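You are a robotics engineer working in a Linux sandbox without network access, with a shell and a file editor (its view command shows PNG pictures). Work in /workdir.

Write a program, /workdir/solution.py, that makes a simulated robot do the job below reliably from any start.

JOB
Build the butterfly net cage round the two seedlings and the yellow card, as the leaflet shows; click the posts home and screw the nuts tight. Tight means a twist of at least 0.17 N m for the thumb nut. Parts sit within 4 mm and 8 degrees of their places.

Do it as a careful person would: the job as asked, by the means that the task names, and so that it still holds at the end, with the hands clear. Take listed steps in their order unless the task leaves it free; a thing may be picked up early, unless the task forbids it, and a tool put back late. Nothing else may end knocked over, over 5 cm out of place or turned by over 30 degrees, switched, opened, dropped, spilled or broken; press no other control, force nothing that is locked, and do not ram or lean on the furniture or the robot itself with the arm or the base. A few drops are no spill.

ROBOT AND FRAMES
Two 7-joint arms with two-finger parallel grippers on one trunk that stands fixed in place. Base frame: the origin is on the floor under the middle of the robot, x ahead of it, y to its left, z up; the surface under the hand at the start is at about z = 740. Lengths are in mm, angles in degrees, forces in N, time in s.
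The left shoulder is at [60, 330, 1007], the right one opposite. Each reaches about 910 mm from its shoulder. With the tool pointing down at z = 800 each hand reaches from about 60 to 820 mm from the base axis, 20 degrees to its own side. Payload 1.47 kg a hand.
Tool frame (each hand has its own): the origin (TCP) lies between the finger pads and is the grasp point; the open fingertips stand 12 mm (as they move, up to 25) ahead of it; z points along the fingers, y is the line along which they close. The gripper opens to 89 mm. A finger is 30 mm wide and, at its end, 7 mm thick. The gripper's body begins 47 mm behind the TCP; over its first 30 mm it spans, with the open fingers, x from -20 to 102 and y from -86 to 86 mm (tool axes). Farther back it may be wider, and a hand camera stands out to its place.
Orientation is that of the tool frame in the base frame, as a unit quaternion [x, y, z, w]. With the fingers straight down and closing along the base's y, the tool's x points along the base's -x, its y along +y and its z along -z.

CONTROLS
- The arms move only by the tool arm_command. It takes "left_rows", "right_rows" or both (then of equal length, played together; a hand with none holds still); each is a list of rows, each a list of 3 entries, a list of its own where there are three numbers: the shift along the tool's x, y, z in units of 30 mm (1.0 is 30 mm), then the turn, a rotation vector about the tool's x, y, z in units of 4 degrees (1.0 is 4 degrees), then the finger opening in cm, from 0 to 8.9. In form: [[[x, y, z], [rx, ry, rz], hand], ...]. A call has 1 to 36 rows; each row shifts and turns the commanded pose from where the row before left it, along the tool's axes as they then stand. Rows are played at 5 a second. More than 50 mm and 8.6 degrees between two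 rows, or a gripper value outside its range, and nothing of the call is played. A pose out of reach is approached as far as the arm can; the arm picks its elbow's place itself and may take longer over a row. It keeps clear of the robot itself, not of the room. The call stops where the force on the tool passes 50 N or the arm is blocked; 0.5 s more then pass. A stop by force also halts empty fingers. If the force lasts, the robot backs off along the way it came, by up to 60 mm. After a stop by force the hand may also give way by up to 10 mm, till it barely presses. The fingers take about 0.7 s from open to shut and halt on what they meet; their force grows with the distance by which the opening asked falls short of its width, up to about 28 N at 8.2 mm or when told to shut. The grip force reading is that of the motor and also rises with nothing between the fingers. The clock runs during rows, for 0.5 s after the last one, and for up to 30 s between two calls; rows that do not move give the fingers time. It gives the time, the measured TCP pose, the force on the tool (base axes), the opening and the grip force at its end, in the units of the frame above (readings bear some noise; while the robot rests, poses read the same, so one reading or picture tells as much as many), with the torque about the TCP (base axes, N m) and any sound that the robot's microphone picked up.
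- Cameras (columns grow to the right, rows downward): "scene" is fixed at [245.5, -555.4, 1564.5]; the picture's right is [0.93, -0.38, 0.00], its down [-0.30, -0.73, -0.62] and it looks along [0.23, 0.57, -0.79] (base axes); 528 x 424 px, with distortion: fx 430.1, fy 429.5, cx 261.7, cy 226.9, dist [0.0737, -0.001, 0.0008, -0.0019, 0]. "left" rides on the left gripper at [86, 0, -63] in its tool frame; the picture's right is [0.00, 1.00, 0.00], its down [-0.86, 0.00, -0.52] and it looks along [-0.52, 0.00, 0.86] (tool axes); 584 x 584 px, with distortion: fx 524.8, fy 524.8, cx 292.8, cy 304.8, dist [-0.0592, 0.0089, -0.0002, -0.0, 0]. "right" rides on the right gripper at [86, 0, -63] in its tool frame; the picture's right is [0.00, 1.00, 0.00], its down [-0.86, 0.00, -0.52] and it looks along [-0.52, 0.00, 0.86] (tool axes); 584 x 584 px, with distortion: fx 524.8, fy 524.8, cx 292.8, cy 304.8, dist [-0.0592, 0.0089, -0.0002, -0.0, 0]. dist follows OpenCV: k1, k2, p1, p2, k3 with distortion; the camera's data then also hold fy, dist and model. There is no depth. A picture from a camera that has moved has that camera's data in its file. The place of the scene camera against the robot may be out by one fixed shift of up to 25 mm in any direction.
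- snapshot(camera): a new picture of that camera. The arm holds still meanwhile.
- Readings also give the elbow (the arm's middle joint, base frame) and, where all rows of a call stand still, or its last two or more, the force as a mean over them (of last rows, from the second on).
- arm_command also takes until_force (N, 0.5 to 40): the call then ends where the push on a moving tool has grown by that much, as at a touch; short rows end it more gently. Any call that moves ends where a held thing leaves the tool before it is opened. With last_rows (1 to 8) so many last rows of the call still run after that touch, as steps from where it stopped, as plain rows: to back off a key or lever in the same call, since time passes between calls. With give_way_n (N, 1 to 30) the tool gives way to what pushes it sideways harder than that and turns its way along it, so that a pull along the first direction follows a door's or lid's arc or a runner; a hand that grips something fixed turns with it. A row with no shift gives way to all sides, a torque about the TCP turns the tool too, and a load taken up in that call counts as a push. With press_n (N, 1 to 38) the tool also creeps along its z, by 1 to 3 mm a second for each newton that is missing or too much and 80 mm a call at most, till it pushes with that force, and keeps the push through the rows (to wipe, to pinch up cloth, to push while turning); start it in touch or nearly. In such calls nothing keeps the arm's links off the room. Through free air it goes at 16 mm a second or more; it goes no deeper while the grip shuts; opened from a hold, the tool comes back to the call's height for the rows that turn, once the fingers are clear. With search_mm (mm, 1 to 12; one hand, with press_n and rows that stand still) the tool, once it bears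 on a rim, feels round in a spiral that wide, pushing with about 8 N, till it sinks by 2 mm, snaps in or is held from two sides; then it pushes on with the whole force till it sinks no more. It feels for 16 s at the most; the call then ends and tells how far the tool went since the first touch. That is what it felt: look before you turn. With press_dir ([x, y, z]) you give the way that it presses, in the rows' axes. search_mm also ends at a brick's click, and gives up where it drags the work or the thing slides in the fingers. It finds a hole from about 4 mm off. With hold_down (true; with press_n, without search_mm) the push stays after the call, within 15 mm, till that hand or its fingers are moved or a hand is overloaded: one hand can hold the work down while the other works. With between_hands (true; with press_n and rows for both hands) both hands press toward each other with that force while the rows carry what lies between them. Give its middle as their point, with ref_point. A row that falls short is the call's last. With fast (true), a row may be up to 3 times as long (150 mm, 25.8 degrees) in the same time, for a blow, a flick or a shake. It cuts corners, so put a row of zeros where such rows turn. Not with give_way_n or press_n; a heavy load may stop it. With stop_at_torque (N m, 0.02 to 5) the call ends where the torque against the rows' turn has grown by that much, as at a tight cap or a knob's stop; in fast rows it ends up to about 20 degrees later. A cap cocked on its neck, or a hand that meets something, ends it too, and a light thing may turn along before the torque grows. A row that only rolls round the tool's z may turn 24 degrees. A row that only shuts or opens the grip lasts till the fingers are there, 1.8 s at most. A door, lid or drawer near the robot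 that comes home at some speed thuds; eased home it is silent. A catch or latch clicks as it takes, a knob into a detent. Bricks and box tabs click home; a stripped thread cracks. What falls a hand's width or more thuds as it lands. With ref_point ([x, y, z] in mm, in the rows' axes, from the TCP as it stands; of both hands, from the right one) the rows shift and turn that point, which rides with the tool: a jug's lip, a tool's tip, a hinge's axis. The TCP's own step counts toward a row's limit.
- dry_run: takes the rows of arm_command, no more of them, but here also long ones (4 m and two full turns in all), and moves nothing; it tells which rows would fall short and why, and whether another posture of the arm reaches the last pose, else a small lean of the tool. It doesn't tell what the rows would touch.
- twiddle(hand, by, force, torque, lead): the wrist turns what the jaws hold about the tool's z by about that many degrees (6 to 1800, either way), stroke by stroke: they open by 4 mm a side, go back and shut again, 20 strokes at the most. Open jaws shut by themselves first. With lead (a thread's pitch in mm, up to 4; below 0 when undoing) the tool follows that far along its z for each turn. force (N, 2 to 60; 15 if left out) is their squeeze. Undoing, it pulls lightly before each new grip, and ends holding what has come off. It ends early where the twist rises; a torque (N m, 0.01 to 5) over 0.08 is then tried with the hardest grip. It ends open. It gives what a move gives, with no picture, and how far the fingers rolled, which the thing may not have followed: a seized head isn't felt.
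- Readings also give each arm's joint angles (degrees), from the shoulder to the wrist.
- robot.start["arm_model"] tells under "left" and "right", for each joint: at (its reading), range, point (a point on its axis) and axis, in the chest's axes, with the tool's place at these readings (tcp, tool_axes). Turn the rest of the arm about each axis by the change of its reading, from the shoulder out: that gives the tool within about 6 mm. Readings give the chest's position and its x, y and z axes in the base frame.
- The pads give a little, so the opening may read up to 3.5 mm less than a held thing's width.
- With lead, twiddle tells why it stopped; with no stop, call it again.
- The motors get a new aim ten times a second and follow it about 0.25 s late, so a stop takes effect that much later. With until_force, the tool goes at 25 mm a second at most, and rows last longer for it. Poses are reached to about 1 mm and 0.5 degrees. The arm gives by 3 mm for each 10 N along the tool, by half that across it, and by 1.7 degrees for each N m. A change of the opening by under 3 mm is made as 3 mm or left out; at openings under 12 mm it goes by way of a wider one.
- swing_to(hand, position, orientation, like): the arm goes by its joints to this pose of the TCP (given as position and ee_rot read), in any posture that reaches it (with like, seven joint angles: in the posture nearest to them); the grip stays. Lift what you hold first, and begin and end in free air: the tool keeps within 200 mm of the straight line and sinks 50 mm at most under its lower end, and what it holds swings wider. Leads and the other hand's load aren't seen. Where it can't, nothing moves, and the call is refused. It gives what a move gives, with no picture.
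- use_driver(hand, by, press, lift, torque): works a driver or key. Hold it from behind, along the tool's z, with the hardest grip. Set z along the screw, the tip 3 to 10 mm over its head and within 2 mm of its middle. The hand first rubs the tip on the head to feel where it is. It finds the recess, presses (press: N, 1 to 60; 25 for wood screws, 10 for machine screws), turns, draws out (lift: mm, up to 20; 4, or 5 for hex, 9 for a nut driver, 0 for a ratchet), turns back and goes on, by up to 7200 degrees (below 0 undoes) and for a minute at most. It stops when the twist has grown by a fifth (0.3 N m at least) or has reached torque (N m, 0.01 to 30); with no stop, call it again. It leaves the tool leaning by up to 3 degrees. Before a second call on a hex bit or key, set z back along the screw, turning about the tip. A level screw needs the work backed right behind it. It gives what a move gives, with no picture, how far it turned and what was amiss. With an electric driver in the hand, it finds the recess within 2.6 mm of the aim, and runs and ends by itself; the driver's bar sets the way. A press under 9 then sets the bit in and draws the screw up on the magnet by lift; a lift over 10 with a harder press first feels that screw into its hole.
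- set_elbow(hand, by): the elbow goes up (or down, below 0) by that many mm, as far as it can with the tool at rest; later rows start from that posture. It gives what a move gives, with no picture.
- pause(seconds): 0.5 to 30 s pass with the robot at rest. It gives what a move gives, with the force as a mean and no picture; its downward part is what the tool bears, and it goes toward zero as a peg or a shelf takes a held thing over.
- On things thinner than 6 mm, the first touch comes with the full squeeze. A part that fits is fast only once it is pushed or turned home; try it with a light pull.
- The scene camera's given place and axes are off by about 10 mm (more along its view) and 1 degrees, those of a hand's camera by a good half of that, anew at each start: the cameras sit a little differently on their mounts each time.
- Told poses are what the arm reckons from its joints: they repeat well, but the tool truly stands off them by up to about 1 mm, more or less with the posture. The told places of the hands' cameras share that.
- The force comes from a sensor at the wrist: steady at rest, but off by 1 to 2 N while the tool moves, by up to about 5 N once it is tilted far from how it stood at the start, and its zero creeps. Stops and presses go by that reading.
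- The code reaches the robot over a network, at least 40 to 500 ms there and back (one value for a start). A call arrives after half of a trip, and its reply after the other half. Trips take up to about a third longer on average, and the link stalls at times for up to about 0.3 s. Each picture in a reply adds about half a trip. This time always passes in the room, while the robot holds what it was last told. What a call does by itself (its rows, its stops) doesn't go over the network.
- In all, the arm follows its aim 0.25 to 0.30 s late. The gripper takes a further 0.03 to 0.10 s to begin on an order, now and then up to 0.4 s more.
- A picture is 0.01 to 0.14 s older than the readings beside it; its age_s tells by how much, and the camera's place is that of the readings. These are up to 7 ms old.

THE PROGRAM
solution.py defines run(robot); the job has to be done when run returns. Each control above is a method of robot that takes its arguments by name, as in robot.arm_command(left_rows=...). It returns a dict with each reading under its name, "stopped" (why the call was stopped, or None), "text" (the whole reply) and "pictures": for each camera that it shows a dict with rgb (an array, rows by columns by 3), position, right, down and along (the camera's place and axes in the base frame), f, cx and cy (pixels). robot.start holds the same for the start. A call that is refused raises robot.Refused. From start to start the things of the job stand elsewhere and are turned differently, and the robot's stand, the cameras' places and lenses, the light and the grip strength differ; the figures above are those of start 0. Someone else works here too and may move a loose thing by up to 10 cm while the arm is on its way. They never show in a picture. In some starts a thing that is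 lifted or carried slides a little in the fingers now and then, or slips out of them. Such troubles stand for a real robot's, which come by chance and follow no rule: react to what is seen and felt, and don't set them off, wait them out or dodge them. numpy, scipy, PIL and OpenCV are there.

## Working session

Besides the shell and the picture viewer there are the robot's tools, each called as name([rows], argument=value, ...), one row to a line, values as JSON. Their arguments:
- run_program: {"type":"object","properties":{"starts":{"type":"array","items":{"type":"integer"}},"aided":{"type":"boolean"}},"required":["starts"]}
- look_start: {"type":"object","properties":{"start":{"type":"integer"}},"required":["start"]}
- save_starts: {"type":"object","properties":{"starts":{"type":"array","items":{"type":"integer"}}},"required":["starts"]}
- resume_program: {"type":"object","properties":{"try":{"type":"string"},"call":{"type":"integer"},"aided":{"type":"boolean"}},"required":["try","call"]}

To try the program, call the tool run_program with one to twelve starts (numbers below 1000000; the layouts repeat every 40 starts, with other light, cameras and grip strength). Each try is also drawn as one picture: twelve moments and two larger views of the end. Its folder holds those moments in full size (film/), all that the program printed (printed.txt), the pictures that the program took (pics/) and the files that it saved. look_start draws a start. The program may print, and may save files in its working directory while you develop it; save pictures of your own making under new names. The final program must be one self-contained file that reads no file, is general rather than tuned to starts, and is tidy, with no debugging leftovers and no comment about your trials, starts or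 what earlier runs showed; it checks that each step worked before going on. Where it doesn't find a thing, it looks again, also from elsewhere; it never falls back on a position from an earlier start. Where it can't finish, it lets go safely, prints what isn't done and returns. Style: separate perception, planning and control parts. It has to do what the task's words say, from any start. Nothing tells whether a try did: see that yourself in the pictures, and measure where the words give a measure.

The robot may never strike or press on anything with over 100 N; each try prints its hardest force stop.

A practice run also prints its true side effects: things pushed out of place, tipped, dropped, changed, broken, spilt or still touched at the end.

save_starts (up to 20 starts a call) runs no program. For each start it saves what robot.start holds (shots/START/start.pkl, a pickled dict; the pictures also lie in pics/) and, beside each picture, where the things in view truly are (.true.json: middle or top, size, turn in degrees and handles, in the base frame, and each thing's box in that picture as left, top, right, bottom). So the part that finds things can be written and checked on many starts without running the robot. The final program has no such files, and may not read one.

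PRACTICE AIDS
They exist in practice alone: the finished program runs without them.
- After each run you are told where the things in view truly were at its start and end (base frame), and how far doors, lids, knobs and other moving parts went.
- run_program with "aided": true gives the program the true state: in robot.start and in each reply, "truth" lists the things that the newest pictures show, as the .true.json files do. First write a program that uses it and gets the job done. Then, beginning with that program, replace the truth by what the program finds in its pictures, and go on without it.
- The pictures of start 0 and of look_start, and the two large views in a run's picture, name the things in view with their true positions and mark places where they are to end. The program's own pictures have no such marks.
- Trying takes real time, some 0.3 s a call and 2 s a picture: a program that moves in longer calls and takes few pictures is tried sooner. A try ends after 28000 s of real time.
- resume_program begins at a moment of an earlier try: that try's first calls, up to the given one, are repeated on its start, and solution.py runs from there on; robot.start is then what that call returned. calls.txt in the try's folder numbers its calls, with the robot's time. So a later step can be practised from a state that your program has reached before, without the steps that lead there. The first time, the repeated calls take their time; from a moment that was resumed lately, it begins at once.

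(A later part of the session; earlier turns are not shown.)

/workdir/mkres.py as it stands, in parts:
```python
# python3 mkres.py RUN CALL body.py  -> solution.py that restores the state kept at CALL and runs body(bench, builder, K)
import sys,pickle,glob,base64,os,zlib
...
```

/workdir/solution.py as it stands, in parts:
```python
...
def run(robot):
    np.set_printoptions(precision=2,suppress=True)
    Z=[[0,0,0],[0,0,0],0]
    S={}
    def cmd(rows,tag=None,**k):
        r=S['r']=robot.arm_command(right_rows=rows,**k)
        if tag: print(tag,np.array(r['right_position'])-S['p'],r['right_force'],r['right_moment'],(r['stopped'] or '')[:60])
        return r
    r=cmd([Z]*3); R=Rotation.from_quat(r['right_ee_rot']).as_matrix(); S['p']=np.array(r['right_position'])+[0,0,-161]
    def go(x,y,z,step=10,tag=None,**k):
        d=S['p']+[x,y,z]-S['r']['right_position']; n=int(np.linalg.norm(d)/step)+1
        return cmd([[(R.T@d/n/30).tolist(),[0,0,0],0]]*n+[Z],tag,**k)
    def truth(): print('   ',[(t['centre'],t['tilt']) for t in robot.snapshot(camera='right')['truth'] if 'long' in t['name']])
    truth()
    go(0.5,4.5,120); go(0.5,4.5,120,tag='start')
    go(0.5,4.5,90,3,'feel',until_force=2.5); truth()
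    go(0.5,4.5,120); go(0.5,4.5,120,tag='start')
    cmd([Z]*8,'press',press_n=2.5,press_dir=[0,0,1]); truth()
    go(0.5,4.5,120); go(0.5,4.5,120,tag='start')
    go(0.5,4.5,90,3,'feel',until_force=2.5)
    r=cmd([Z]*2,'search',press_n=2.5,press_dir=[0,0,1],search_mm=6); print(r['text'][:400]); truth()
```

resume_program(try="036_start150", call=620, aided=true)

```text
start 150: the program ran to its end; ended at 1053 s after 15 calls; force stops 1, the hardest at 50 N; side effects: cage wall0 is still touched; picture: runs/038_start150/film.png
truly, at the start (base frame, mm): yellow pest card middle [439.0, -335.0, 789.0], turned -90.0 degrees; cauliflower seedling middle [346.0, 217.0, 794.0], turned 159.0 degrees; cauliflower seedling middle [343.0, 355.0, 794.0], turned -174.0 degrees; long net panel middle [579.0, -240.0, 799.0], turned -90.0 degrees; long net panel middle [524.0, -240.0, 799.0], turned -90.0 degrees; short net panel middle [469.0, -205.0, 799.0], turned -90.0 degrees; short net panel middle [414.0, -205.0, 799.0], turned -90.0 degrees; net roof middle [529.0, 305.0, 771.0], turned -90.0 degrees; corner post middle [329.0, -140.0, 814.0], turned -90.0 degrees; corner post middle [329.0, -205.0, 814.0], turned -90.0 degrees; corner post middle [329.0, -270.0, 814.0], turned -90.0 degrees; corner post middle [329.0, -335.0, 814.0], turned -90.0 degrees; thumb nut middle [274.0, 114.0, 757.0], turned 78.0 degrees; thumb nut middle [260.0, 338.0, 751.0], turned -103.0 degrees; thumb nut middle [322.0, 458.0, 757.0], turned -47.0 degrees; thumb nut middle [280.0, 248.0, 757.0], turned 4.0 degrees
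truly, at the end (base frame, mm): yellow pest card middle [465.0, 35.0, 794.0], turned -1.0 degrees; cauliflower seedling middle [467.0, 79.0, 799.0], turned 158.0 degrees; cauliflower seedling middle [465.0, -14.0, 799.0], turned 125.0 degrees; long net panel middle [405.0, 34.0, 849.0], turned -90.0 degrees; long net panel middle [526.0, 32.0, 818.0], turned -91.0 degrees; short net panel middle [463.0, -62.0, 818.0], turned -1.0 degrees; short net panel middle [466.0, 127.0, 817.0], turned -1.0 degrees; net roof middle [529.0, 305.0, 771.0], turned -90.0 degrees; corner post middle [524.0, -64.0, 820.0], turned -91.0 degrees; corner post middle [404.0, -62.0, 820.0], turned -91.0 degrees; corner post middle [407.0, 128.0, 820.0], turned -91.0 degrees; corner post middle [527.0, 126.0, 820.0], turned -1.0 degrees; thumb nut middle [274.0, 114.0, 757.0], turned 78.0 degrees; thumb nut middle [363.0, 212.0, 757.0], turned 140.0 degrees; thumb nut middle [322.0, 458.0, 757.0], turned -47.0 degrees; thumb nut middle [280.0, 248.0, 757.0], turned 4.0 degrees
    [([405.0, 31.0, 978.0], 0), ([526.0, 32.0, 817.0], 0)]
start [  0.4   4.2 119.4] [0.3, -0.6, 0.2] [0.09, 0.01, -0.02] 
feel [ 1.9  4.3 97.4] [0.7, -0.4, 0.9] [0.05, 0.09, -0.02] stopped in row 10 (right hand): the force on the tool change
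    [([407.0, 35.0, 915.0], 0), ([526.0, 32.0, 818.0], 0)]
start [  0.2   4.8 119.8] [0.4, -0.9, 0.0] [0.13, 0.04, -0.02] 
press [  0.2   5.  112.8] [0.5, -0.6, -0.3] [0.1, 0.04, -0.02] 
    [([405.0, 36.0, 930.0], 0), ([526.0, 32.0, 817.0], 0)]
start [  0.1   5.1 120. ] [0.4, -0.5, -0.2] [0.06, 0.03, -0.02] 
feel [ 0.6  4.3 97.2] [0.7, -0.5, 0.3] [0.09, 0.07, -0.05] stopped in row 11 (right hand): the force on the tool change
search [ 0.1  3.3 31.6] [0.4, -0.9, 0.3] [0.13, 0.01, -0.05] 
t: 1052.9
left_position: [330.6, 481.4, 1148.2]
left_ee_rot: [0.985, 0.174, -0.001, 0.003]
left_force: [-0.4, -0.7, 0.7]
left_mean force: [-0.38, -0.68, 0.74]
left_moment: [0.09, -0.06, 0.01]
left_grip_width: 88.7
left_grip_force: 0.1
left_joint angles: [-1.7, -31.9, -18.1, 114.3, -9.2, 96.4, 1.8]
left_elbow: [-53.1, 342.9, 1282.0]
right_position: [405.7, 52.0, 886.7]
right_ee_rot: [0.71, 0.704, 0
    [([405.0, 34.0, 849.0], 0), ([525.0, 32.0, 818.0], 0)]
```

```bash
cd /workdir && python3 - <<'E'
s=open('solution.py').read()
s=s[:s.index("    truth()\n    go(0.5,4.5,120)")]
s+='''    for dx,dy in ((0.5,-6.5),(3,0),(0.5,7.5)):
        go(dx,dy,125); go(dx,dy,122,tag='start')
        go(dx,dy,88,3,'feel',until_force=2.5); truth()
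        r=cmd([Z]*2,'search',press_n=2.5,press_dir=[0,0,1],search_mm=6); print(r['t'],r['text'][-260:]); truth()
        p=np.array(r['right_position'])-S['p']; go(p[0],p[1],125)
'''
open('solution.py','w').write(s)
E
```

```text
(no output)
```

resume_program(try="036_start150", call=620, aided=true)

```text
start 150: the program ran to its end; ended at 1096 s after 22 calls; force stops 0; side effects: cage wall0 is still touched; picture: runs/039_start150/film.png
truly, at the start (base frame, mm): yellow pest card middle [439.0, -335.0, 789.0], turned -90.0 degrees; cauliflower seedling middle [346.0, 217.0, 794.0], turned 159.0 degrees; cauliflower seedling middle [343.0, 355.0, 794.0], turned -174.0 degrees; long net panel middle [579.0, -240.0, 799.0], turned -90.0 degrees; long net panel middle [524.0, -240.0, 799.0], turned -90.0 degrees; short net panel middle [469.0, -205.0, 799.0], turned -90.0 degrees; short net panel middle [414.0, -205.0, 799.0], turned -90.0 degrees; net roof middle [529.0, 305.0, 771.0], turned -90.0 degrees; corner post middle [329.0, -140.0, 814.0], turned -90.0 degrees; corner post middle [329.0, -205.0, 814.0], turned -90.0 degrees; corner post middle [329.0, -270.0, 814.0], turned -90.0 degrees; corner post middle [329.0, -335.0, 814.0], turned -90.0 degrees; thumb nut middle [274.0, 114.0, 757.0], turned 78.0 degrees; thumb nut middle [260.0, 338.0, 751.0], turned -103.0 degrees; thumb nut middle [322.0, 458.0, 757.0], turned -47.0 degrees; thumb nut middle [280.0, 248.0, 757.0], turned 4.0 degrees
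truly, at the end (base frame, mm): yellow pest card middle [460.0, 38.0, 794.0], turned -3.0 degrees; cauliflower seedling middle [464.0, 82.0, 799.0], turned 156.0 degrees; cauliflower seedling middle [459.0, -11.0, 799.0], turned 124.0 degrees; long net panel middle [403.0, 50.0, 941.0], turned -87.0 degrees; long net panel middle [520.0, 33.0, 817.0], turned -93.0 degrees; short net panel middle [456.0, -59.0, 817.0], turned -3.0 degrees; short net panel middle [465.0, 130.0, 817.0], turned -3.0 degrees; net roof middle [529.0, 305.0, 771.0], turned -90.0 degrees; corner post middle [516.0, -63.0, 820.0], turned -93.0 degrees; corner post middle [396.0, -57.0, 820.0], turned -93.0 degrees; corner post middle [406.0, 133.0, 820.0], turned -93.0 degrees; corner post middle [525.0, 127.0, 820.0], turned -3.0 degrees; thumb nut middle [274.0, 114.0, 757.0], turned 78.0 degrees; thumb nut middle [363.0, 212.0, 757.0], turned 140.0 degrees; thumb nut middle [322.0, 458.0, 757.0], turned -47.0 degrees; thumb nut middle [280.0, 248.0, 757.0], turned 4.0 degrees
start [  0.6  -6.3 122.5] [0.6, -0.4, 0.3] [0.06, 0.06, -0.02] 
feel [  0.8  -6.6 115. ] [0.2, -0.3, 1.1] [-0.02, 0.05, -0.04] stopped in row 5 (right hand): the force on the tool changed
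    [([406.0, 25.0, 932.0], 0), ([527.0, 32.0, 817.0], 0)]
search [-2.8 -1.8 96.4] [0.5, -0.6, 0.3] [0.07, 0.05, -0.01] stopped in row 2 (right hand): it sank and bears again, or i
1039.6 est position: [-0.0, 0.1, 1007.0]
chest axes: [[1.0, 0.0, 0.0], [0.0, 1.0, 0.0], [0.0, 0.0, 1.0]]
stops so far: 1, the hardest at 50 N
stopped in row 2 (right hand): it sank and bears again, or is held from two sides; the commanded pose is now the measured one
    [([403.0, 31.0, 914.0], 3), ([525.0, 32.0, 817.0], 0)]
start [  3.6  -0.5 122.5] [0.2, -0.9, 0.1] [0.14, 0.0, -0.01] 
feel [  2.6   0.9 101.8] [0.3, 1.1, 0.4] [0.24, 0.05, -0.04] stopped in row 9 (right hand): the force on the tool changed
    [([408.0, 33.0, 919.0], 3), ([525.0, 32.0, 817.0], 0)]
search [ 5.6  2.2 97.2] [-1.6, -1.0, 2.4] [0.18, 0.18, 0.12] 
1064.9 low a turn about the tool's z of: [220.0, -130.0]
the right tool went since the first touch: [2.6, 1.0, -4.2]
chest position: [-0.1, 0.0, 1007.0]
chest axes: [[1.0, 0.0, 0.0001], [0.0, 1.0, 0.0001], [-0.0001, -0.0001, 1.0]]
stops so far: 1, the hardest at 50 N
    [([411.0, 34.0, 914.0], 2), ([523.0, 33.0, 818.0], 0)]
start [  0.7   7.7 122.2] [0.5, -0.3, 0.1] [0.04, 0.05, -0.02] 
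feel [  0.6   7.3 107.2] [0.4, -0.3, -0.1] [0.04, 0.03, -0.01] stopped in row 8 (right hand): the force on the tool changed
    [([406.0, 39.0, 925.0], 2), ([522.0, 33.0, 818.0], 0)]
search [-1.3  5.7 70.2] [0.9, -0.6, 0.4] [0.07, 0.07, -0.01] 
1092.9 t joints allow a turn about the tool's z of: [220.0, -130.0]
the right tool went since the first touch: [-1.8, -1.4, -27.4]
chest position: [-0.0, 0.1, 1007.0]
chest axes: [[1.0, 0.0, 0.0], [0.0, 1.0, 0.0], [0.0, 0.0, 1.0]]
stops so far: 1, the hardest at 50 N
    [([403.0, 57.0, 887.0], 29), ([520.0, 33.0, 818.0], 0)]
```

```bash
cd /workdir && grep -n "reply" runs/036_start106/log.txt runs/036_start108/log.txt runs/036_start104/log.txt | grep -v "snap\|stop_at\|twist\|torque" | cut -c1-230; sed -n '/^#307/,/^#345/p' runs/036_start132/log.txt | cut -c1-220; grep -h "blocked" runs/0[23]*/log.txt | grep reply | cut -c1-200; grep -A1 "seated" runs/03[46]*/log.txt runs/02[78]*/log.txt | grep "seated" | awk '{print}' | python3 -c "
import sys,re
prev=None
for l in sys.stdin:
    m=re.match(r'runs/(\S+)/log.txt.#(\d+) t\d+ seated (.*) \[(\S+) ',l)
    if prev and prev[1]==m[1] and prev[3]==m[3] and int(m[2])-int(prev[2])<15: print(m[1],m[2],m[3],prev[4],l[l.index('['):].strip())
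    prev=m
"
```

```text
runs/036_start106/log.txt:63:#286 t444    reply arm_command None stopped in row 2 (left hand): it sank and bears again, or is held from two sides; the commanded pose is now the measured one
runs/036_start106/log.txt:148:#649 t1050    reply arm_command None stopped in row 2 (left hand): it sank and bears again, or is held from two sides; the commanded pose is now the measured one
runs/036_start106/log.txt:197:#891 t1548    reply arm_command None stopped in row 2 (left hand): it sank and bears again, or is held from two sides; the commanded pose is now the measured one
runs/036_start106/log.txt:223:#1017 t1798    reply arm_command None stopped in row 2 (left hand): it sank and bears again, or is held from two sides; the commanded pose is now the measured one
runs/036_start108/log.txt:62:#308 t408    reply arm_command None stopped in row 2 (left hand): it sank and bears again, or is held from two sides; the commanded pose is now the measured one
runs/036_start108/log.txt:144:#671 t908    reply arm_command None stopped in row 2 (left hand): it sank and bears again, or is held from two sides; the commanded pose is now the measured one
runs/036_start108/log.txt:170:#793 t1120    reply arm_command None stopped in row 2 (left hand): it sank and bears again, or is held from two sides; the commanded pose is now the measured one
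runs/036_start108/log.txt:218:#1033 t1550    reply arm_command None stopped in row 2 (left hand): it sank and bears again, or is held from two sides; the commanded pose is now the measured one
runs/036_start104/log.txt:133:#566 t847    reply arm_command None stopped in row 2 (left hand): it sank and bears again, or is held from two sides; the commanded pose is now the measured one
runs/036_start104/log.txt:159:#671 t1054    reply arm_command None stopped in row 2 (left hand): it sank and bears again, or is held from two sides; the commanded pose is now the measured one
runs/036_start104/log.txt:211:#925 t1511    reply arm_command None stopped in row 2 (left hand): it sank and bears again, or is held from two sides; the commanded pose is now the measured one
#307 t496 take thumb nut right 1.80 [445.5 197.4 777.9] -90.00 [60. -0.  0.]
#318 t516 examined twice thumb nut [0.86 0.75/68] [-0.4  0.5  0.4] 89.89
#322 t523    reply arm_command None stopped in row 12 (right hand): the arm was blocked (forearm on something outside); the commanded pose is now the measured one
#322 t523 short right [ -7.6  66.6  57.6 110.4 -49.   -0.5 -28.7] [ 343.1 -322.8 1098.1] [445.3 198.  808.3] 9.43
#322 t523 MISHAP the right arm did not get there: stopped in row 12 (right hand): the arm was blocked (forearm on something outside); the commanded pose is now the measured one
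#324 t535 swung right [-18.8 -33.6  -1.  116.9  -0.5  96.8   0.3]
#325 t535 take thumb nut left 2.50 [445.3 198.  778.4] -89.39 [59.9  0.6 -0. ]
#336 t555 examined twice thumb nut [0.93 0.86/75] [ 0.5 -0.8 -0.5] 90.08
#353 t579 gripped 23.10 [ 0.2  0.  -0.5] [0.2 0.3 0.1] [ 51.  39. -11. 108. -35.  82. 152.]
#358 t587 held [0.50 0.47/12] [-0.2  0.   0.5] [-0.  -0.1 -0. ] 23.10
#366 t597 lowered 6.33 [-0.5 -0.1 -0.4] [0.5 0.1 6.3]
#368 t598 take corner post left -0.10 [ 479.3 -154.2  835.4] 89.77 [ 0. -0.  0.]
#375 t610 examined corner post [0.86 0.13/37] [-0.6 -0.4  0. ] [0.  0.  0.4]
#388 t626 gripped 22.10 [ 0.  -0.2  0. ] [ 0.5 -0.5 -0.3] [ 34.  43.  21.  79. -17.  61. -32.]
#393 t634 held [1.00 0.86/22] [ 0.1  0.  -0.1] [ 0.1 -0.  -0. ] 22.10
#393 t634 cage [0.85 0.57/95] [ 0.   0.1 -0.1] -0.01
#401 t647 lowered 10.02 [ 0.1 -0.3 -0.3] [ 0.1  0.1 10. ]
#402 t665 searched -0.48 [ 0.6  1.7 -0.5]
#403 t668    reply arm_command snap stopped in row 14 (left hand): the force on the tool changed by as much as was asked; the commanded pose now lies on the row's line, as far along as the tool got
#403 t668 pushed -2.08 [-2.9 -0.1  1.6] 1
#411 t678 cage [0.88 0.76/227] [ 2.9  0.3 -0.2] 0.58
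#411 t678 seated corner post [0.83 0.74/43] [-0.1  0.4 -0.5] [ 0.6  0.2 -0.1]
#413 t686 take corner post right 0.20 [482.8 -88.9 835.6] -179.11 [ 0.1 -8.   0. ]
#419 t694 examined corner post [1.00 0.87/39] [-0.  0.  0.] [0. 0. 1.]
#429 t706 gripped 22.10 [-0.2  0.3 -0.1] [-0.  -0.1 -0.4] [  1.  12.  29. 130. -17.  34.  42.]
#434 t712 held [1.00 0.86/20] [-1.  -0.1  0.3] [-0.   0.8 -0. ] 22.10
#434 t712 cage [0.90 0.67/92] [-0.2  0.9  1. ] 0.13
#440 t722 lowered 9.53 [ 0.   0.3 -0.3] [-0.4  0.3  9.5]
#441 t735 searched 0.43 [-5.2 10.5  0.4]
#442 t739    reply arm_command snap stopped in row 16 (right hand): the force on the tool changed by as much as was asked; the commanded pose now lies on the row's line, as far along as the tool got
#442 t739 pushed -0.77 [-1.1 -1.1  2.9] 1
#450 t748 cage [0.80 0.62/190] [-3.6 10.1  0.2] 0.10
#450 t748 seated corner post [0.82 0.64/31] [ 0.3  0.2 -0.5] [ 0.3 -0.3  0.2]
#452 t756 take corner post left 0.50 [ 479.4 -222.8  835.6] 89.45 [-8.   0.1  0. ]
#457 t766 examined corner post [0.95 0.63/37] [-0.5 -1.6  0. ] [0.  0.  0.6]
#469 t780 gripped 22.10 [-0.1  0.  -0.3] [-0.5  0.1  0.1] [ 43.  49.  14.  70.  -7.  56. -35.]
#474 t788 held [1.00 0.82/15] [ 0.3  1.  -0. ] [ 0.6 -0.1  0. ] 22.10
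#474 t788 cage [0.79 0.53/74] [ 0.7 -0.7 -0.4] -0.06
#482 t802 lowered 0.46 [ 0.2 -0.2  0.3] [0.2 0.  0.5]
#483 t805    reply arm_command snap stopped in row 14 (left hand): the force on the tool passed its limit at 50 N (the readings are from after the stop); the commanded pose is now the measured one
#483 t805 pushed -5.74 [-2.6  1.6  3.3] 1
#491 t814 cage [0.84 0.78/121] [ 1.  -0.1 -0.4] -0.42
#491 t814 seated corner post [1.00 0.87/49] [ 0.   0.2 -2.2] [-0.1  0.  -0. ]
#493 t820 take corner post right 0.20 [ 479.4 -284.   835.4] -179.71 [ 0. -0.  0.]
#498 t827 examined corner post [0.94 0.64/44] [ 3.7 -2.7  0. ] [ 0.   0.  -0.7]
#510 t842 gripped 22.10 [0.  0.1 0.1] [ 0.1 -0.   0.4] [ -3.   4.   9. 137.  -1.  40.   7.]
#515 t848 held [1.00 0.86/24] [-2.2  0.  -0. ] [0.  1.4 0. ] 22.10
#515 t848 cage [0.73 0.39/56] [-1.3  1.6  0.2] 0.18
#519 t856 lowered 10.41 [-0.3 -0.6  0.2] [ 0.1 -0.2 10.4]
#520 t874 searched 0.51 [-1.3  1.8  0.5]
#521 t878    reply arm_command snap stopped in row 16 (right hand): the force on the tool changed by as much as was asked; the commanded pose now lies on the row's line, as far along as the tool got
#521 t878 pushed -4.29 [-1.  -0.8  0.7] 1
#529 t887 cage [0.83 0.74/119] [-2.5  1.7  0.7] 0.38
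#529 t887 seated corner post [1.00 0.88/37] [ 0.   0.3 -0.5] [ 0.7  0.1 -0.2]
#530 t887 take short panel right 1.10 [ 564.  -153.9  837.5] -89.92 [ 0. -0.  0.]
#535 t896 examined short panel [1.00 0.90/53] [ 4.1 -3.6  0. ] [ 0.   0.  -0.4]
#547 t914 gripped 3.60 [0.  0.1 0.2] [ 0.4  0.3 -0.7] [ -5.  24.  26. 111. -14.  48. -62.]
#552 t923 held [0.98 0.86/39] [-0.6 -0.   1.1] [-0.1  0.2 -0. ] 3.60
#552 t923 cage [0.81 0.71/153] [0.3 0.2 0.1] -0.02
#560 t940 lowered 13.98 [0.2 0.1 0.1] [-0.3  0.  14. ]
#568 t949 cage [0.86 0.77/227] [-0.  -0.1 -0.5] -0.03
#568 t949 seated short panel [1.00 0.91/59] [-0.2 -0.1 -0.8] [ 0.1 -0.1 -0. ]
#570 t956 take short panel left 1.80 [ 619.1 -158.   838.3] 90.14 [-22.   -0.1   0. ]
#575 t965 examined short panel [1.00 0.90/61] [ 3.9 -4.9  0. ] [ 0.   0.  -0.6]
#592 t989 gripped 3.60 [ 0.  -0.3  0.1] [ 0.   0.2 -0.4] [ 35.  54.   1.  65.  32.  48. -74.]
#597 t998 held [0.84 0.74/21] [ 0.  -0.  -3.7] [ 0.  -0.   0.1] 3.60
#597 t998 cage [0.83 0.78/111] [ 0.7 -1.6 -0.6] -0.06
#600 t1005 lowered 111.05 [ 0.6 -0.7  1.2] [  1.3   0.2 111.1]
#601 t1022    reply arm_command None stopped in row 2 (left hand): it sank and bears again, or is held from two sides; the commanded pose is now the measured one
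#601 t1022 searched 96.55 [-1.4  0.3 96.6]
#602 t1024 lowered 96.55
#607 t1028 held [0.85 0.75/22] [ 0.1 -0.  -3.8] [ 0.1 -0.1  0.1] 3.60
#607 t1028 cage [0.85 0.58/133] [-0.8  1.   0.1] 0.34
#615 t1044 lowered 15.87 [0.4 2.4 2. ] [-1.2  1.  15.9]
#623 t1052 cage [0.81 0.71/218] [ 0.7  1.6 -0.4] -0.16
#623 t1052 seated short panel [1.00 0.91/59] [-0.2  0.1 -0.7] [-0.1 -0.1  0.1]
#625 t1061 take long panel right 2.00 [ 674.1 -164.1  839.8] -89.88 [38.   0.1 -0. ]
#630 t1069 examined long panel [0.99 0.91/94] [ 3.9 -3.8  0. ] [ 0.   0.  -0.5]
#638 t1083 gripped 3.60 [-0.1  0.2 -0.3] [-0.5 -0.  -0.2] [  13.   41.  -13.   86.   54.   64. -116.]
#643 t1091 held [0.91 0.80/30] [0.2 0.  0.4] [-0.   0.1  0. ] 3.60
#643 t1091 cage [0.86 0.73/155] [-0.9  1.2  0.6] -0.01
#651 t1108 lowered -0.36 [-0.8 -0.7  3.5] [ 0.9  0.6 -0.4]
#659 t1117 cage [0.91 0.74/240] [ 0.4 -0.2 -0.2] 0.12
#659 t1117 seated long panel [1.00 0.91/95] [ 0.1 -0.1  0.2] [0.2 0.1 0. ]
#660 t1117 take long panel right 0.60 [ 729.2 -169.2  837.6] -89.90 [ 8.  0. -0.]
#665 t1124 examined long panel [1.00 0.91/91] [ 3.4 -5.   0. ] [ 0.   0.  -0.5]
#674 t1139 gripped 3.60 [ 0.1 -0.2  0. ] [ 0.3 -0.   0. ] [ 22.  54. -21.  61.  27.  68. -90.]
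#679 t1147 held [0.95 0.85/37] [ 0.6 -0.1  0.1] [-0.1 -0.   0. ] 3.60
#679 t1147 cage [0.73 0.66/122] [-0.5  0.2 -0.4] 0.04
#683 t1160 lowered -0.30 [-0.1 -0.3  0.5] [ 0.6  1.  -0.3]
#691 t1169 cage [0.67 0.51/105] [-0.  -0.5 -0.7] -0.02
#691 t1169 seated long panel [1.00 0.90/84] [ 0.1 -0.   0.5] [0.  0.2 0. ]
#698 t1184 cage [0.81 0.77/116] [ 0.6 -0.4 -0.5] -0.13
#698 t1184 take roof left 0.00 [679.1 354.8 789.8] 165.01 [ 0. -0.  0.]
#703 t1190 examined roof [0.49 0.20/156] [ 3.6 -3.8  0. ] [ 0.   0.  -0.5]
#713 t1205 examined twice roof [0.98 0.96/620] [ 8.4 -3.9  0. ] 0.00
#726 t1224 gripped 24.80 [-0.4 -0.5  1.2] [ 0.6 -0.3 -0.1] [ 10.  43. -15.  86.  13.  52. -25.]
#731 t1233 held [0.76 0.44/54] [0.3 1.2 0.3] [ 0.5 -0.   0.1] 24.80
#735 t1241 lowered 1.38 [ 0.2 -0.1  0.4] [ 0.3 -0.9  1.4]
#743 t1251 cage [0.99 0.97/297] [ 1.3 -0.3  1.7] 0.10
#743 t1251 seated roof [1.00 0.98/297] [ 0.  -0.   0.1] [0.1 0.  0. ]
#744 t1251 take thumb nut left -0.00 [500.9 347.9 777.6] 180.00 [-0. -8.  0.]
#749 t1267 examined thumb nut [0.13 0.15/5] [-1.7 -3.6  0. ] [0. 0. 0.]
#759 t1282 examined twice thumb nut [0.94 0.88/84] [ 7.6 -2.5  0. ] 0.00
#769 t1298 gripped 23.10 [ 0.1 -0.1  0.3] [0.1 0.  0.4] [  8.  13.  -9. 140.   6.  19.  -6.]
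#774 t1306 held [0.62 0.50/18] [0.  0.1 0.1] [-0.   0.2  0. ] 23.10
#774 t1306 cage [0.80 0.74/42] [ 0.  -0.2  0.2] 0.18
#782 t1316 lowered 10.33 [-0.4  0.   0.6] [-0.5 -0.1 10.3]
#783 t1320    reply arm_command None stopped in row 2 (left hand): it sank and bears again, or is held from two sides; the commanded pose is now the measured one
#783 t1320 searched 3.93 [-1.8 -0.3  3.9]
#784 t1323 pressed 3.83 [-0.8  0.2  6.2]
#792 t1333 cage [0.96 0.90/186] [ 0.3 -0.3  0.5] -0.14
#792 t1333 seated thumb nut [0.96 0.84/42] [0.4 1.7 2.3] [-0.3  0.  -0. ]
#798 t1340 cage [0.95 0.90/129] [-0.8  0.3 -0.3] -0.01
#798 t1340 tighten left 108 -161.01 [ 2.6 -7.6  0. ]
#809 t1358 stroke 107.95 [-2.5 -3.1  1.8] 24.10 []
#813 t1368 stroke 108.09 [-2.  -3.   3.7] 24.80 []
#819 t1381 stroke 107.84 [ 0.2 -0.7  0.7] 23.10 []
#824 t1392 stroke 108.17 [-1.1 -2.2  0.2] 24.80 []
#828 t1403 stroke 108.09 [-0.4 -1.7  3.1] 24.10 []
#834 t1417 stroke 107.69 [-1.4 -2.5  0.2] 24.40 []
#838 t1426 stroke 108.09 [ 0.  -1.9  0.4] 24.80 []
#846 t1440 stroke 108.09 [1.6 0.1 2.1] 23.10 []
#850 t1449 stroke 108.02 [ 0.4 -1.3  1.2] 24.80 []
#854 t1459 stroke 108.01 [-2.6 -2.1  2. ] 24.10 []
#859 t1471 stroke 107.94 [-0.4 -1.2  0.1] 24.10 []
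#863 t1480 stroke 107.77 [ 1.2 -0.6  2. ] 24.80 []
#867 t1491 stroke 107.93 [ 0.8 -0.4  0.5] 23.10 []
#872 t1498    reply arm_command None stopped in row 4 (left hand): the torque grew by the amount asked; the commanded pose is now the measured one
#885 t1514 stroke 97.28 [-0.1 -0.1  0.8] 23.10 [ 9. 15. 14. 14. 10.  2. 15. 17. 13. 30. 20. 37. 37.]
#886 t1515 tight True 0.30
#887 t1515 take thumb nut left -0.20 [575.5 426.9 777.8] 180.00 [ 0. -0.  0.]
#894 t1531 examined thumb nut [0.08 0.10/3] [-0.3 -3.6  0. ] [0. 0. 0.]
#904 t1545 examined twice thumb nut [0.98 0.91/78] [ 8.3 -3.5  0. ] 0.00
#915 t1563 gripped 24.80 [-0.1 -0.2  0.1] [0.2 0.2 0.2] [-12.  27.   2. 114.  -2.  39.  -9.]
#920 t1569 held [0.73 0.65/24] [-0.1 -0.1 -0. ] [ 0.  -0.2  0. ] 24.80
#920 t1569 cage [0.91 0.77/75] [ 2.1 -0.7 -0.2] -1.01
#928 t1580 lowered 9.71 [-0.7  0.1  0.1] [0.3 0.2 9.7]
#929 t1583    reply arm_command None stopped in row 2 (left hand): it sank and bears again, or is held from two sides; the commanded pose is now the measured one
#929 t1583 searched 4.01 [-1.   0.5  4. ]
#930 t1586 pressed 4.01 [-0.3 -0.6  5.3]
#938 t1594 cage [0.85 0.63/174] [ 0.4  0.1 -0.2] -0.00
#938 t1594 seated thumb nut [0.89 0.73/40] [0.3 1.5 2.9] [-0.3 -0.1 -0. ]
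#944 t1600 cage [0.91 0.84/197] [-0.2 -0.3  0.1] 0.03
#944 t1600 tighten left 144 -125.99 [-0. -0.  0.]
#952 t1616 stroke 143.85 [-1.7 -0.2  0.1] 23.10 []
#957 t1628 stroke 143.69 [0.9 2.  2.6] 24.40 []
#961 t1638 stroke 144.17 [1.2 1.7 3.2] 24.80 []
#966 t1651 stroke 143.69 [1.3 2.8 0.4] 24.80 []
#970 t1662 stroke 144.17 [1.6 2.  0. ] 24.10 []
#974 t1672 stroke 144.01 [1.4 1.8 2.2] 23.10 []
#979 t1685 stroke 144.17 [1.9 2.5 0.4] 24.40 []
#983 t1696 stroke 144.09 [1.4 2.4 2.9] 24.80 []
#988 t1709 stroke 143.85 [0.6 1.8 1.6] 24.80 []
#992 t1719    reply arm_command None stopped in row 18 (left hand): the torque grew by the amount asked; the commanded pose is now the measured one
#995 t1722 stroke 143.69 [0.1 0.1 0.5] 24.10 [ 9. 13. 14.]
#1005 t1736 stroke 35.37 [-0.1  0.2  0.6] 23.10 [ 9. 13. 14. 22. 19. 24. 33. 22. 27.]
#1006 t1737 tight True 0.24
#1007 t1737 take thumb nut left -0.10 [455.  221.  777.8] -162.00 [-0.  0.  0.]
#1014 t1751 examined thumb nut [1.00 0.94/45] [ 5.7 -1.2  0. ] [0. 0. 0.]
#1026 t1769 gripped 24.80 [-0.3  0.1  0. ] [-0.7 -0.2  0.3] [ 11.  10.   4. 141.  -2.  29.  35.]
#1031 t1777 held [0.75 0.63/24] [ 0.2  0.1 -0.5] [-0.   0.1 -0. ] 24.80
#1031 t1777 cage [0.87 0.81/48] [ 0.8  0.3 -0.1] -0.46
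#1039 t1788 lowered 9.12 [-0.6  0.6  0.1] [-0.2  0.6  9.1]
#1040 t1791    reply arm_command None stopped in row 2 (left hand): it sank and bears again, or is held from two sides; the commanded pose is now the measured one
#1040 t1791 searched 3.32 [-1.4  1.3  3.3]
#1041 t1794 pressed 3.42 [-1.4  0.9  5.5]
#1049 t1803 cage [0.93 0.91/204] [ 0.1 -0.4 -0. ] -0.01
#1049 t1803 seated thumb nut [1.00 0.94/45] [0.4 0.8 4.6] [-0.2  0.2  0. ]
#1056 t1820 cage [0.95 0.91/97] [-0.4  1.2  0.8] 0.21
#1056 t1820 tighten right 144 -72.24 [-0. -0.  0.]
#1064 t1838 stroke 143.87 [-0.5  0.6 -0.4] 24.80 []
#1068 t1849 stroke 144.12 [-0.2 -0.4 -0.2] 23.80 []
#1073 t1861 stroke 144.23 [-2.8  1.8  0.4] 23.10 []
#1077 t1872 stroke 143.87 [-0.7 -0.3  0.2] 24.40 []
#1083 t1884 stroke 143.98 [-0.3 -0.5 -0.3] 24.80 []
#1092 t1900 stroke 144.23 [-0.1  0.  -0.4] 24.80 []
#1096 t1910 stroke 143.76 [-0.5  0.  -0.6] 23.80 []
#1104 t1926 stroke 143.87 [ 0.5  0.8 -0.1] 23.10 []
#1113 t1945 stroke 143.76 [-0.4  0.6 -0.3] 24.40 []
#1119 t1957    reply arm_command None stopped in row 17 (right hand): the torque grew by the amount asked; the commanded pose is now the measured one
#1121 t1959 stroke 140.39 [0.2 0.1 0.1] 24.80 [6. 3.]
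#1136 t1978 stroke 65.56 [-2.8  1.3  0.1] 23.10 [ 6.  3. 10. 10. 16. 20. 27. 14. 18.  9. 17. 28. 31.]
#1137 t1979 tight True 0.27
#1140 t1992 swung right [-18.7 -33.7  -1.  117.   -0.5  96.7   0.3]
#1141 t1992 take thumb nut left 0.20 [455.   61.  777.8] 108.00 [-0. -0.  0.]
#1146 t2000 examined thumb nut [1.00 0.94/44] [ 6.3 -2.   0. ] [0. 0. 0.]
#1153 t2012 gripped 24.40 [-0.1  0.  -0.1] [-0.3 -0.  -0.2] [ 38.  20.  -4. 125.   3.  34. -40.]
#1158 t2021 held [0.64 0.61/20] [-0.2  0.1  0.1] [ 0.   0.1 -0. ] 24.40
#1158 t2021 cage [0.95 0.84/74] [ 1.8 -1.7 -0.2] -0.51
#1166 t2031 lowered 9.27 [-0.3 -0.1 -0.3] [0.4 0.4 9.3]
#1167 t2034    reply arm_command None stopped in row 2 (left hand): it sank and bears again, or is held from two sides; the commanded pose is now the measured one
#1167 t2034 searched 0.87 [-1.4  0.5  0.9]
#1175 t2042 cage [0.69 0.48/99] [-0.   1.2 -0.3] 0.14
#1175 t2042 seated thumb nut [0.96 0.85/41] [-0.4  0.2  4.5] [-0.3 -0.2  0. ]
#1181 t2048 cage [0.66 0.52/84] [ 0.1 -0.1  0.7] -0.11
#1181 t2048 tighten left 144 -126.72 [-0. -0.  0.]
#1188 t2064 stroke 143.77 [-1.2 -0.7 -0.2] 24.80 []
#1192 t2074 stroke 143.77 [1.  4.3 0.3] 24.80 []
#1198 t2089 stroke 143.93 [-0.1  3.8  0.6] 24.10 []
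#1203 t2100 stroke 144.09 [ 1.5  2.4 -0.3] 23.10 []
#1207 t2113 stroke 143.44 [-0.2  0.3 -0.4] 24.40 []
#1212 t2126 stroke 143.77 [-0.3  2.8  2.1] 24.80 []
#1221 t2143 stroke 143.69 [-3.2  1.   0.9] 24.80 []
#1226 t2154 stroke 144.42 [-1.9 -2.   0.4] 24.40 []
#1230 t2164 stroke 144.25 [-1.9 -1.7 -0.1] 23.10 []
#1235 t2178 stroke 143.93 [-0.4 -0.8  0. ] 24.10 []
#1239 t2184    reply arm_command None stopped in row 3 (left hand): the torque grew by the amount asked; the commanded pose is now the measured one
#1250 t2198 stroke 71.00 [ 0.9  0.6 -0.1] 23.10 [ 9. 14. 10.  4. 17. 16. 26. 21. 19. 33. 38.]
#1251 t2199 tight True 0.26
#215 t284    reply arm_command None stopped in row 14 (left hand): the arm was blocked (arm near the robot's body); the commanded pose is now the measured one
#322 t523    reply arm_command None stopped in row 12 (right hand): the arm was blocked (forearm on something outside); the commanded pose is now the measured one
```

```bash
cd /workdir && grep -h -B1 -A1 "passed its limit" runs/0[23]*/log.txt | grep -v "^--" | cut -c1-150 | grep -v "cage\|seated" | sed 's/stopped in row//; s/the force on the tool passed its limit//; s/(the readings.*//' | tail -66; grep -h " pushed" runs/0[23]*/log.txt | wc -l
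```

```text
#306 t479 pushed -4.87 [ 0.  -0.3  2.2] 1
#297 t528 pushed 3.65 [-1.2 -0.4  9.8] 0
#298 t530    reply arm_command None  6 (right hand):  at 50 N 
#298 t530 pressed 1.05 [0.2 1.1 0.6] 0
#299 t532    reply arm_command None  6 (right hand):  at 50 N 
#299 t532 pressed -3.45 [0.  0.6 0.6] 0
#315 t487 lowered 1.26 [0.2 0.5 2.5] [0.4 0.5 1.3]
#316 t490    reply arm_command snap  16 (right hand):  at 62 N 
#316 t490 pushed -4.84 [-0.7  0.7  1.7] 1
#267 t394 lowered 3.56 [-0.6 -0.4  0.4] [ 0.5 -0.4  3.6]
#268 t398    reply arm_command snap  16 (right hand):  at 50 N 
#268 t398 pushed -5.04 [ 0.6  0.2 -2.1] 1
#325 t535 lowered 0.93 [0.3 0.3 0.9] [0.5 0.1 0.9]
#326 t538    reply arm_command snap  15 (right hand):  at 52 N 
#326 t538 pushed -4.57 [-0.5 -1.2  0.4] 1
#269 t484 lowered 0.89 [-0.5  0.4  1.6] [ 1.2 -0.3  0.9]
#270 t487    reply arm_command snap  14 (left hand):  at 50 N 
#270 t487 pushed -4.71 [-1.7  1.8  1.2] 1
#317 t444 lowered 0.54 [ 0.  -0.1  0.2] [0.1 1.4 0.5]
#318 t448    reply arm_command snap  20 (right hand):  at 61 N 
#318 t448 pushed -4.76 [-1.2 -3.7  3.9] 1
#278 t439 lowered 2.85 [ 0.2 -0.1  1.1] [ 0.9 -0.1  2.9]
#279 t444    reply arm_command snap  21 (left hand):  at 50 N 
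#279 t444 pushed -11.45 [ 0.6 -0.5  3.9] 1
#352 t533 lowered 0.63 [0.  0.3 1.6] [ 0.6 -0.3  0.6]
#353 t536    reply arm_command snap  14 (left hand):  at 50 N 
#353 t536 pushed -5.57 [-3.  -0.5 23.4] 1
#950 t1396 lowered 7.71 [-0.1  0.1 -0.5] [-0.3  0.3  7.7]
#951 t1408    reply arm_command None  2 (right hand):  at 50 N 
#951 t1408 searched -2.59 [-1.6 -3.3 -2.6]
#300 t443 lowered 0.87 [-0.4 -0.2  0.9] [ 1.2 -0.1  0.9]
#301 t447    reply arm_command snap  16 (left hand):  at 50 N 
#301 t447 pushed -4.53 [-4.4  1.8  3.7] 1
#344 t447 lowered 1.18 [-0.2 -0.4  3.8] [0.1 0.7 1.2]
#345 t450    reply arm_command snap  13 (right hand):  at 50 N 
#345 t450 pushed -5.02 [-2.1  0.7  1.6] 1
#380 t541 lowered 0.75 [ 0.5 -0.1 -0.3] [ 0.2 -0.2  0.8]
#381 t545    reply arm_command snap  16 (right hand):  at 50 N 
#381 t545 pushed -5.35 [-1.1 -1.1  0.8] 1
#297 t388 lowered 1.02 [0.  0.3 0. ] [ 0.6 -0.1  1. ]
#298 t392    reply arm_command snap  15 (right hand):  at 50 N 
#298 t392 pushed -7.98 [-0.9  0.9 -0.3] 1
#821 t1234 lowered 8.45 [-0.1  0.7  0.3] [ 0.2 -0.1  8.5]
#822 t1239    reply arm_command None  2 (right hand):  at 50 N 
#822 t1239 searched -0.55 [-3.6 -0.2 -0.5]
#301 t417 lowered 1.40 [-0.1 -0.8  1.2] [0.2 0.4 1.4]
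#302 t422    reply arm_command snap  20 (right hand):  at 50 N 
#302 t422 pushed -7.80 [-1.6 -0.2  3.6] 1
#407 t604 lowered 1.11 [-0.9  0.2  1.3] [0.5 0.5 1.1]
#408 t609    reply arm_command snap  20 (right hand):  at 58 N 
#408 t609 pushed -4.39 [ 0.3 -0.6 -0.7] 1
#297 t437 lowered 1.78 [ 0.1 -0.3  0.7] [0.2 0.1 1.8]
#298 t442    reply arm_command snap  21 (right hand):  at 53 N 
#298 t442 pushed -4.92 [-2.4  0.4  1.6] 1
#362 t575 lowered 0.71 [-0.1  0.3  0.2] [0.4 0.9 0.7]
#363 t580    reply arm_command snap  19 (right hand):  at 76 N 
#363 t580 pushed -5.29 [ 1.5 -1.1  4.8] 1
#386 t506 lowered 1.44 [0.1 0.5 0.9] [-0.3  1.4  1.4]
#387 t511    reply arm_command snap  19 (right hand):  at 61 N 
#387 t511 pushed -4.66 [1.2 0.8 2.8] 1
#482 t802 lowered 0.46 [ 0.2 -0.2  0.3] [0.2 0.  0.5]
#483 t805    reply arm_command snap  14 (left hand):  at 50 N 
#483 t805 pushed -5.74 [-2.6  1.6  3.3] 1
#410 t677 lowered 0.75 [ 0.4 -0.1  0.2] [-0.   0.5  0.7]
#411 t681    reply arm_command snap  19 (right hand):  at 50 N 
#411 t681 pushed -8.15 [ 1.2  0.  -2.9] 1
117
```

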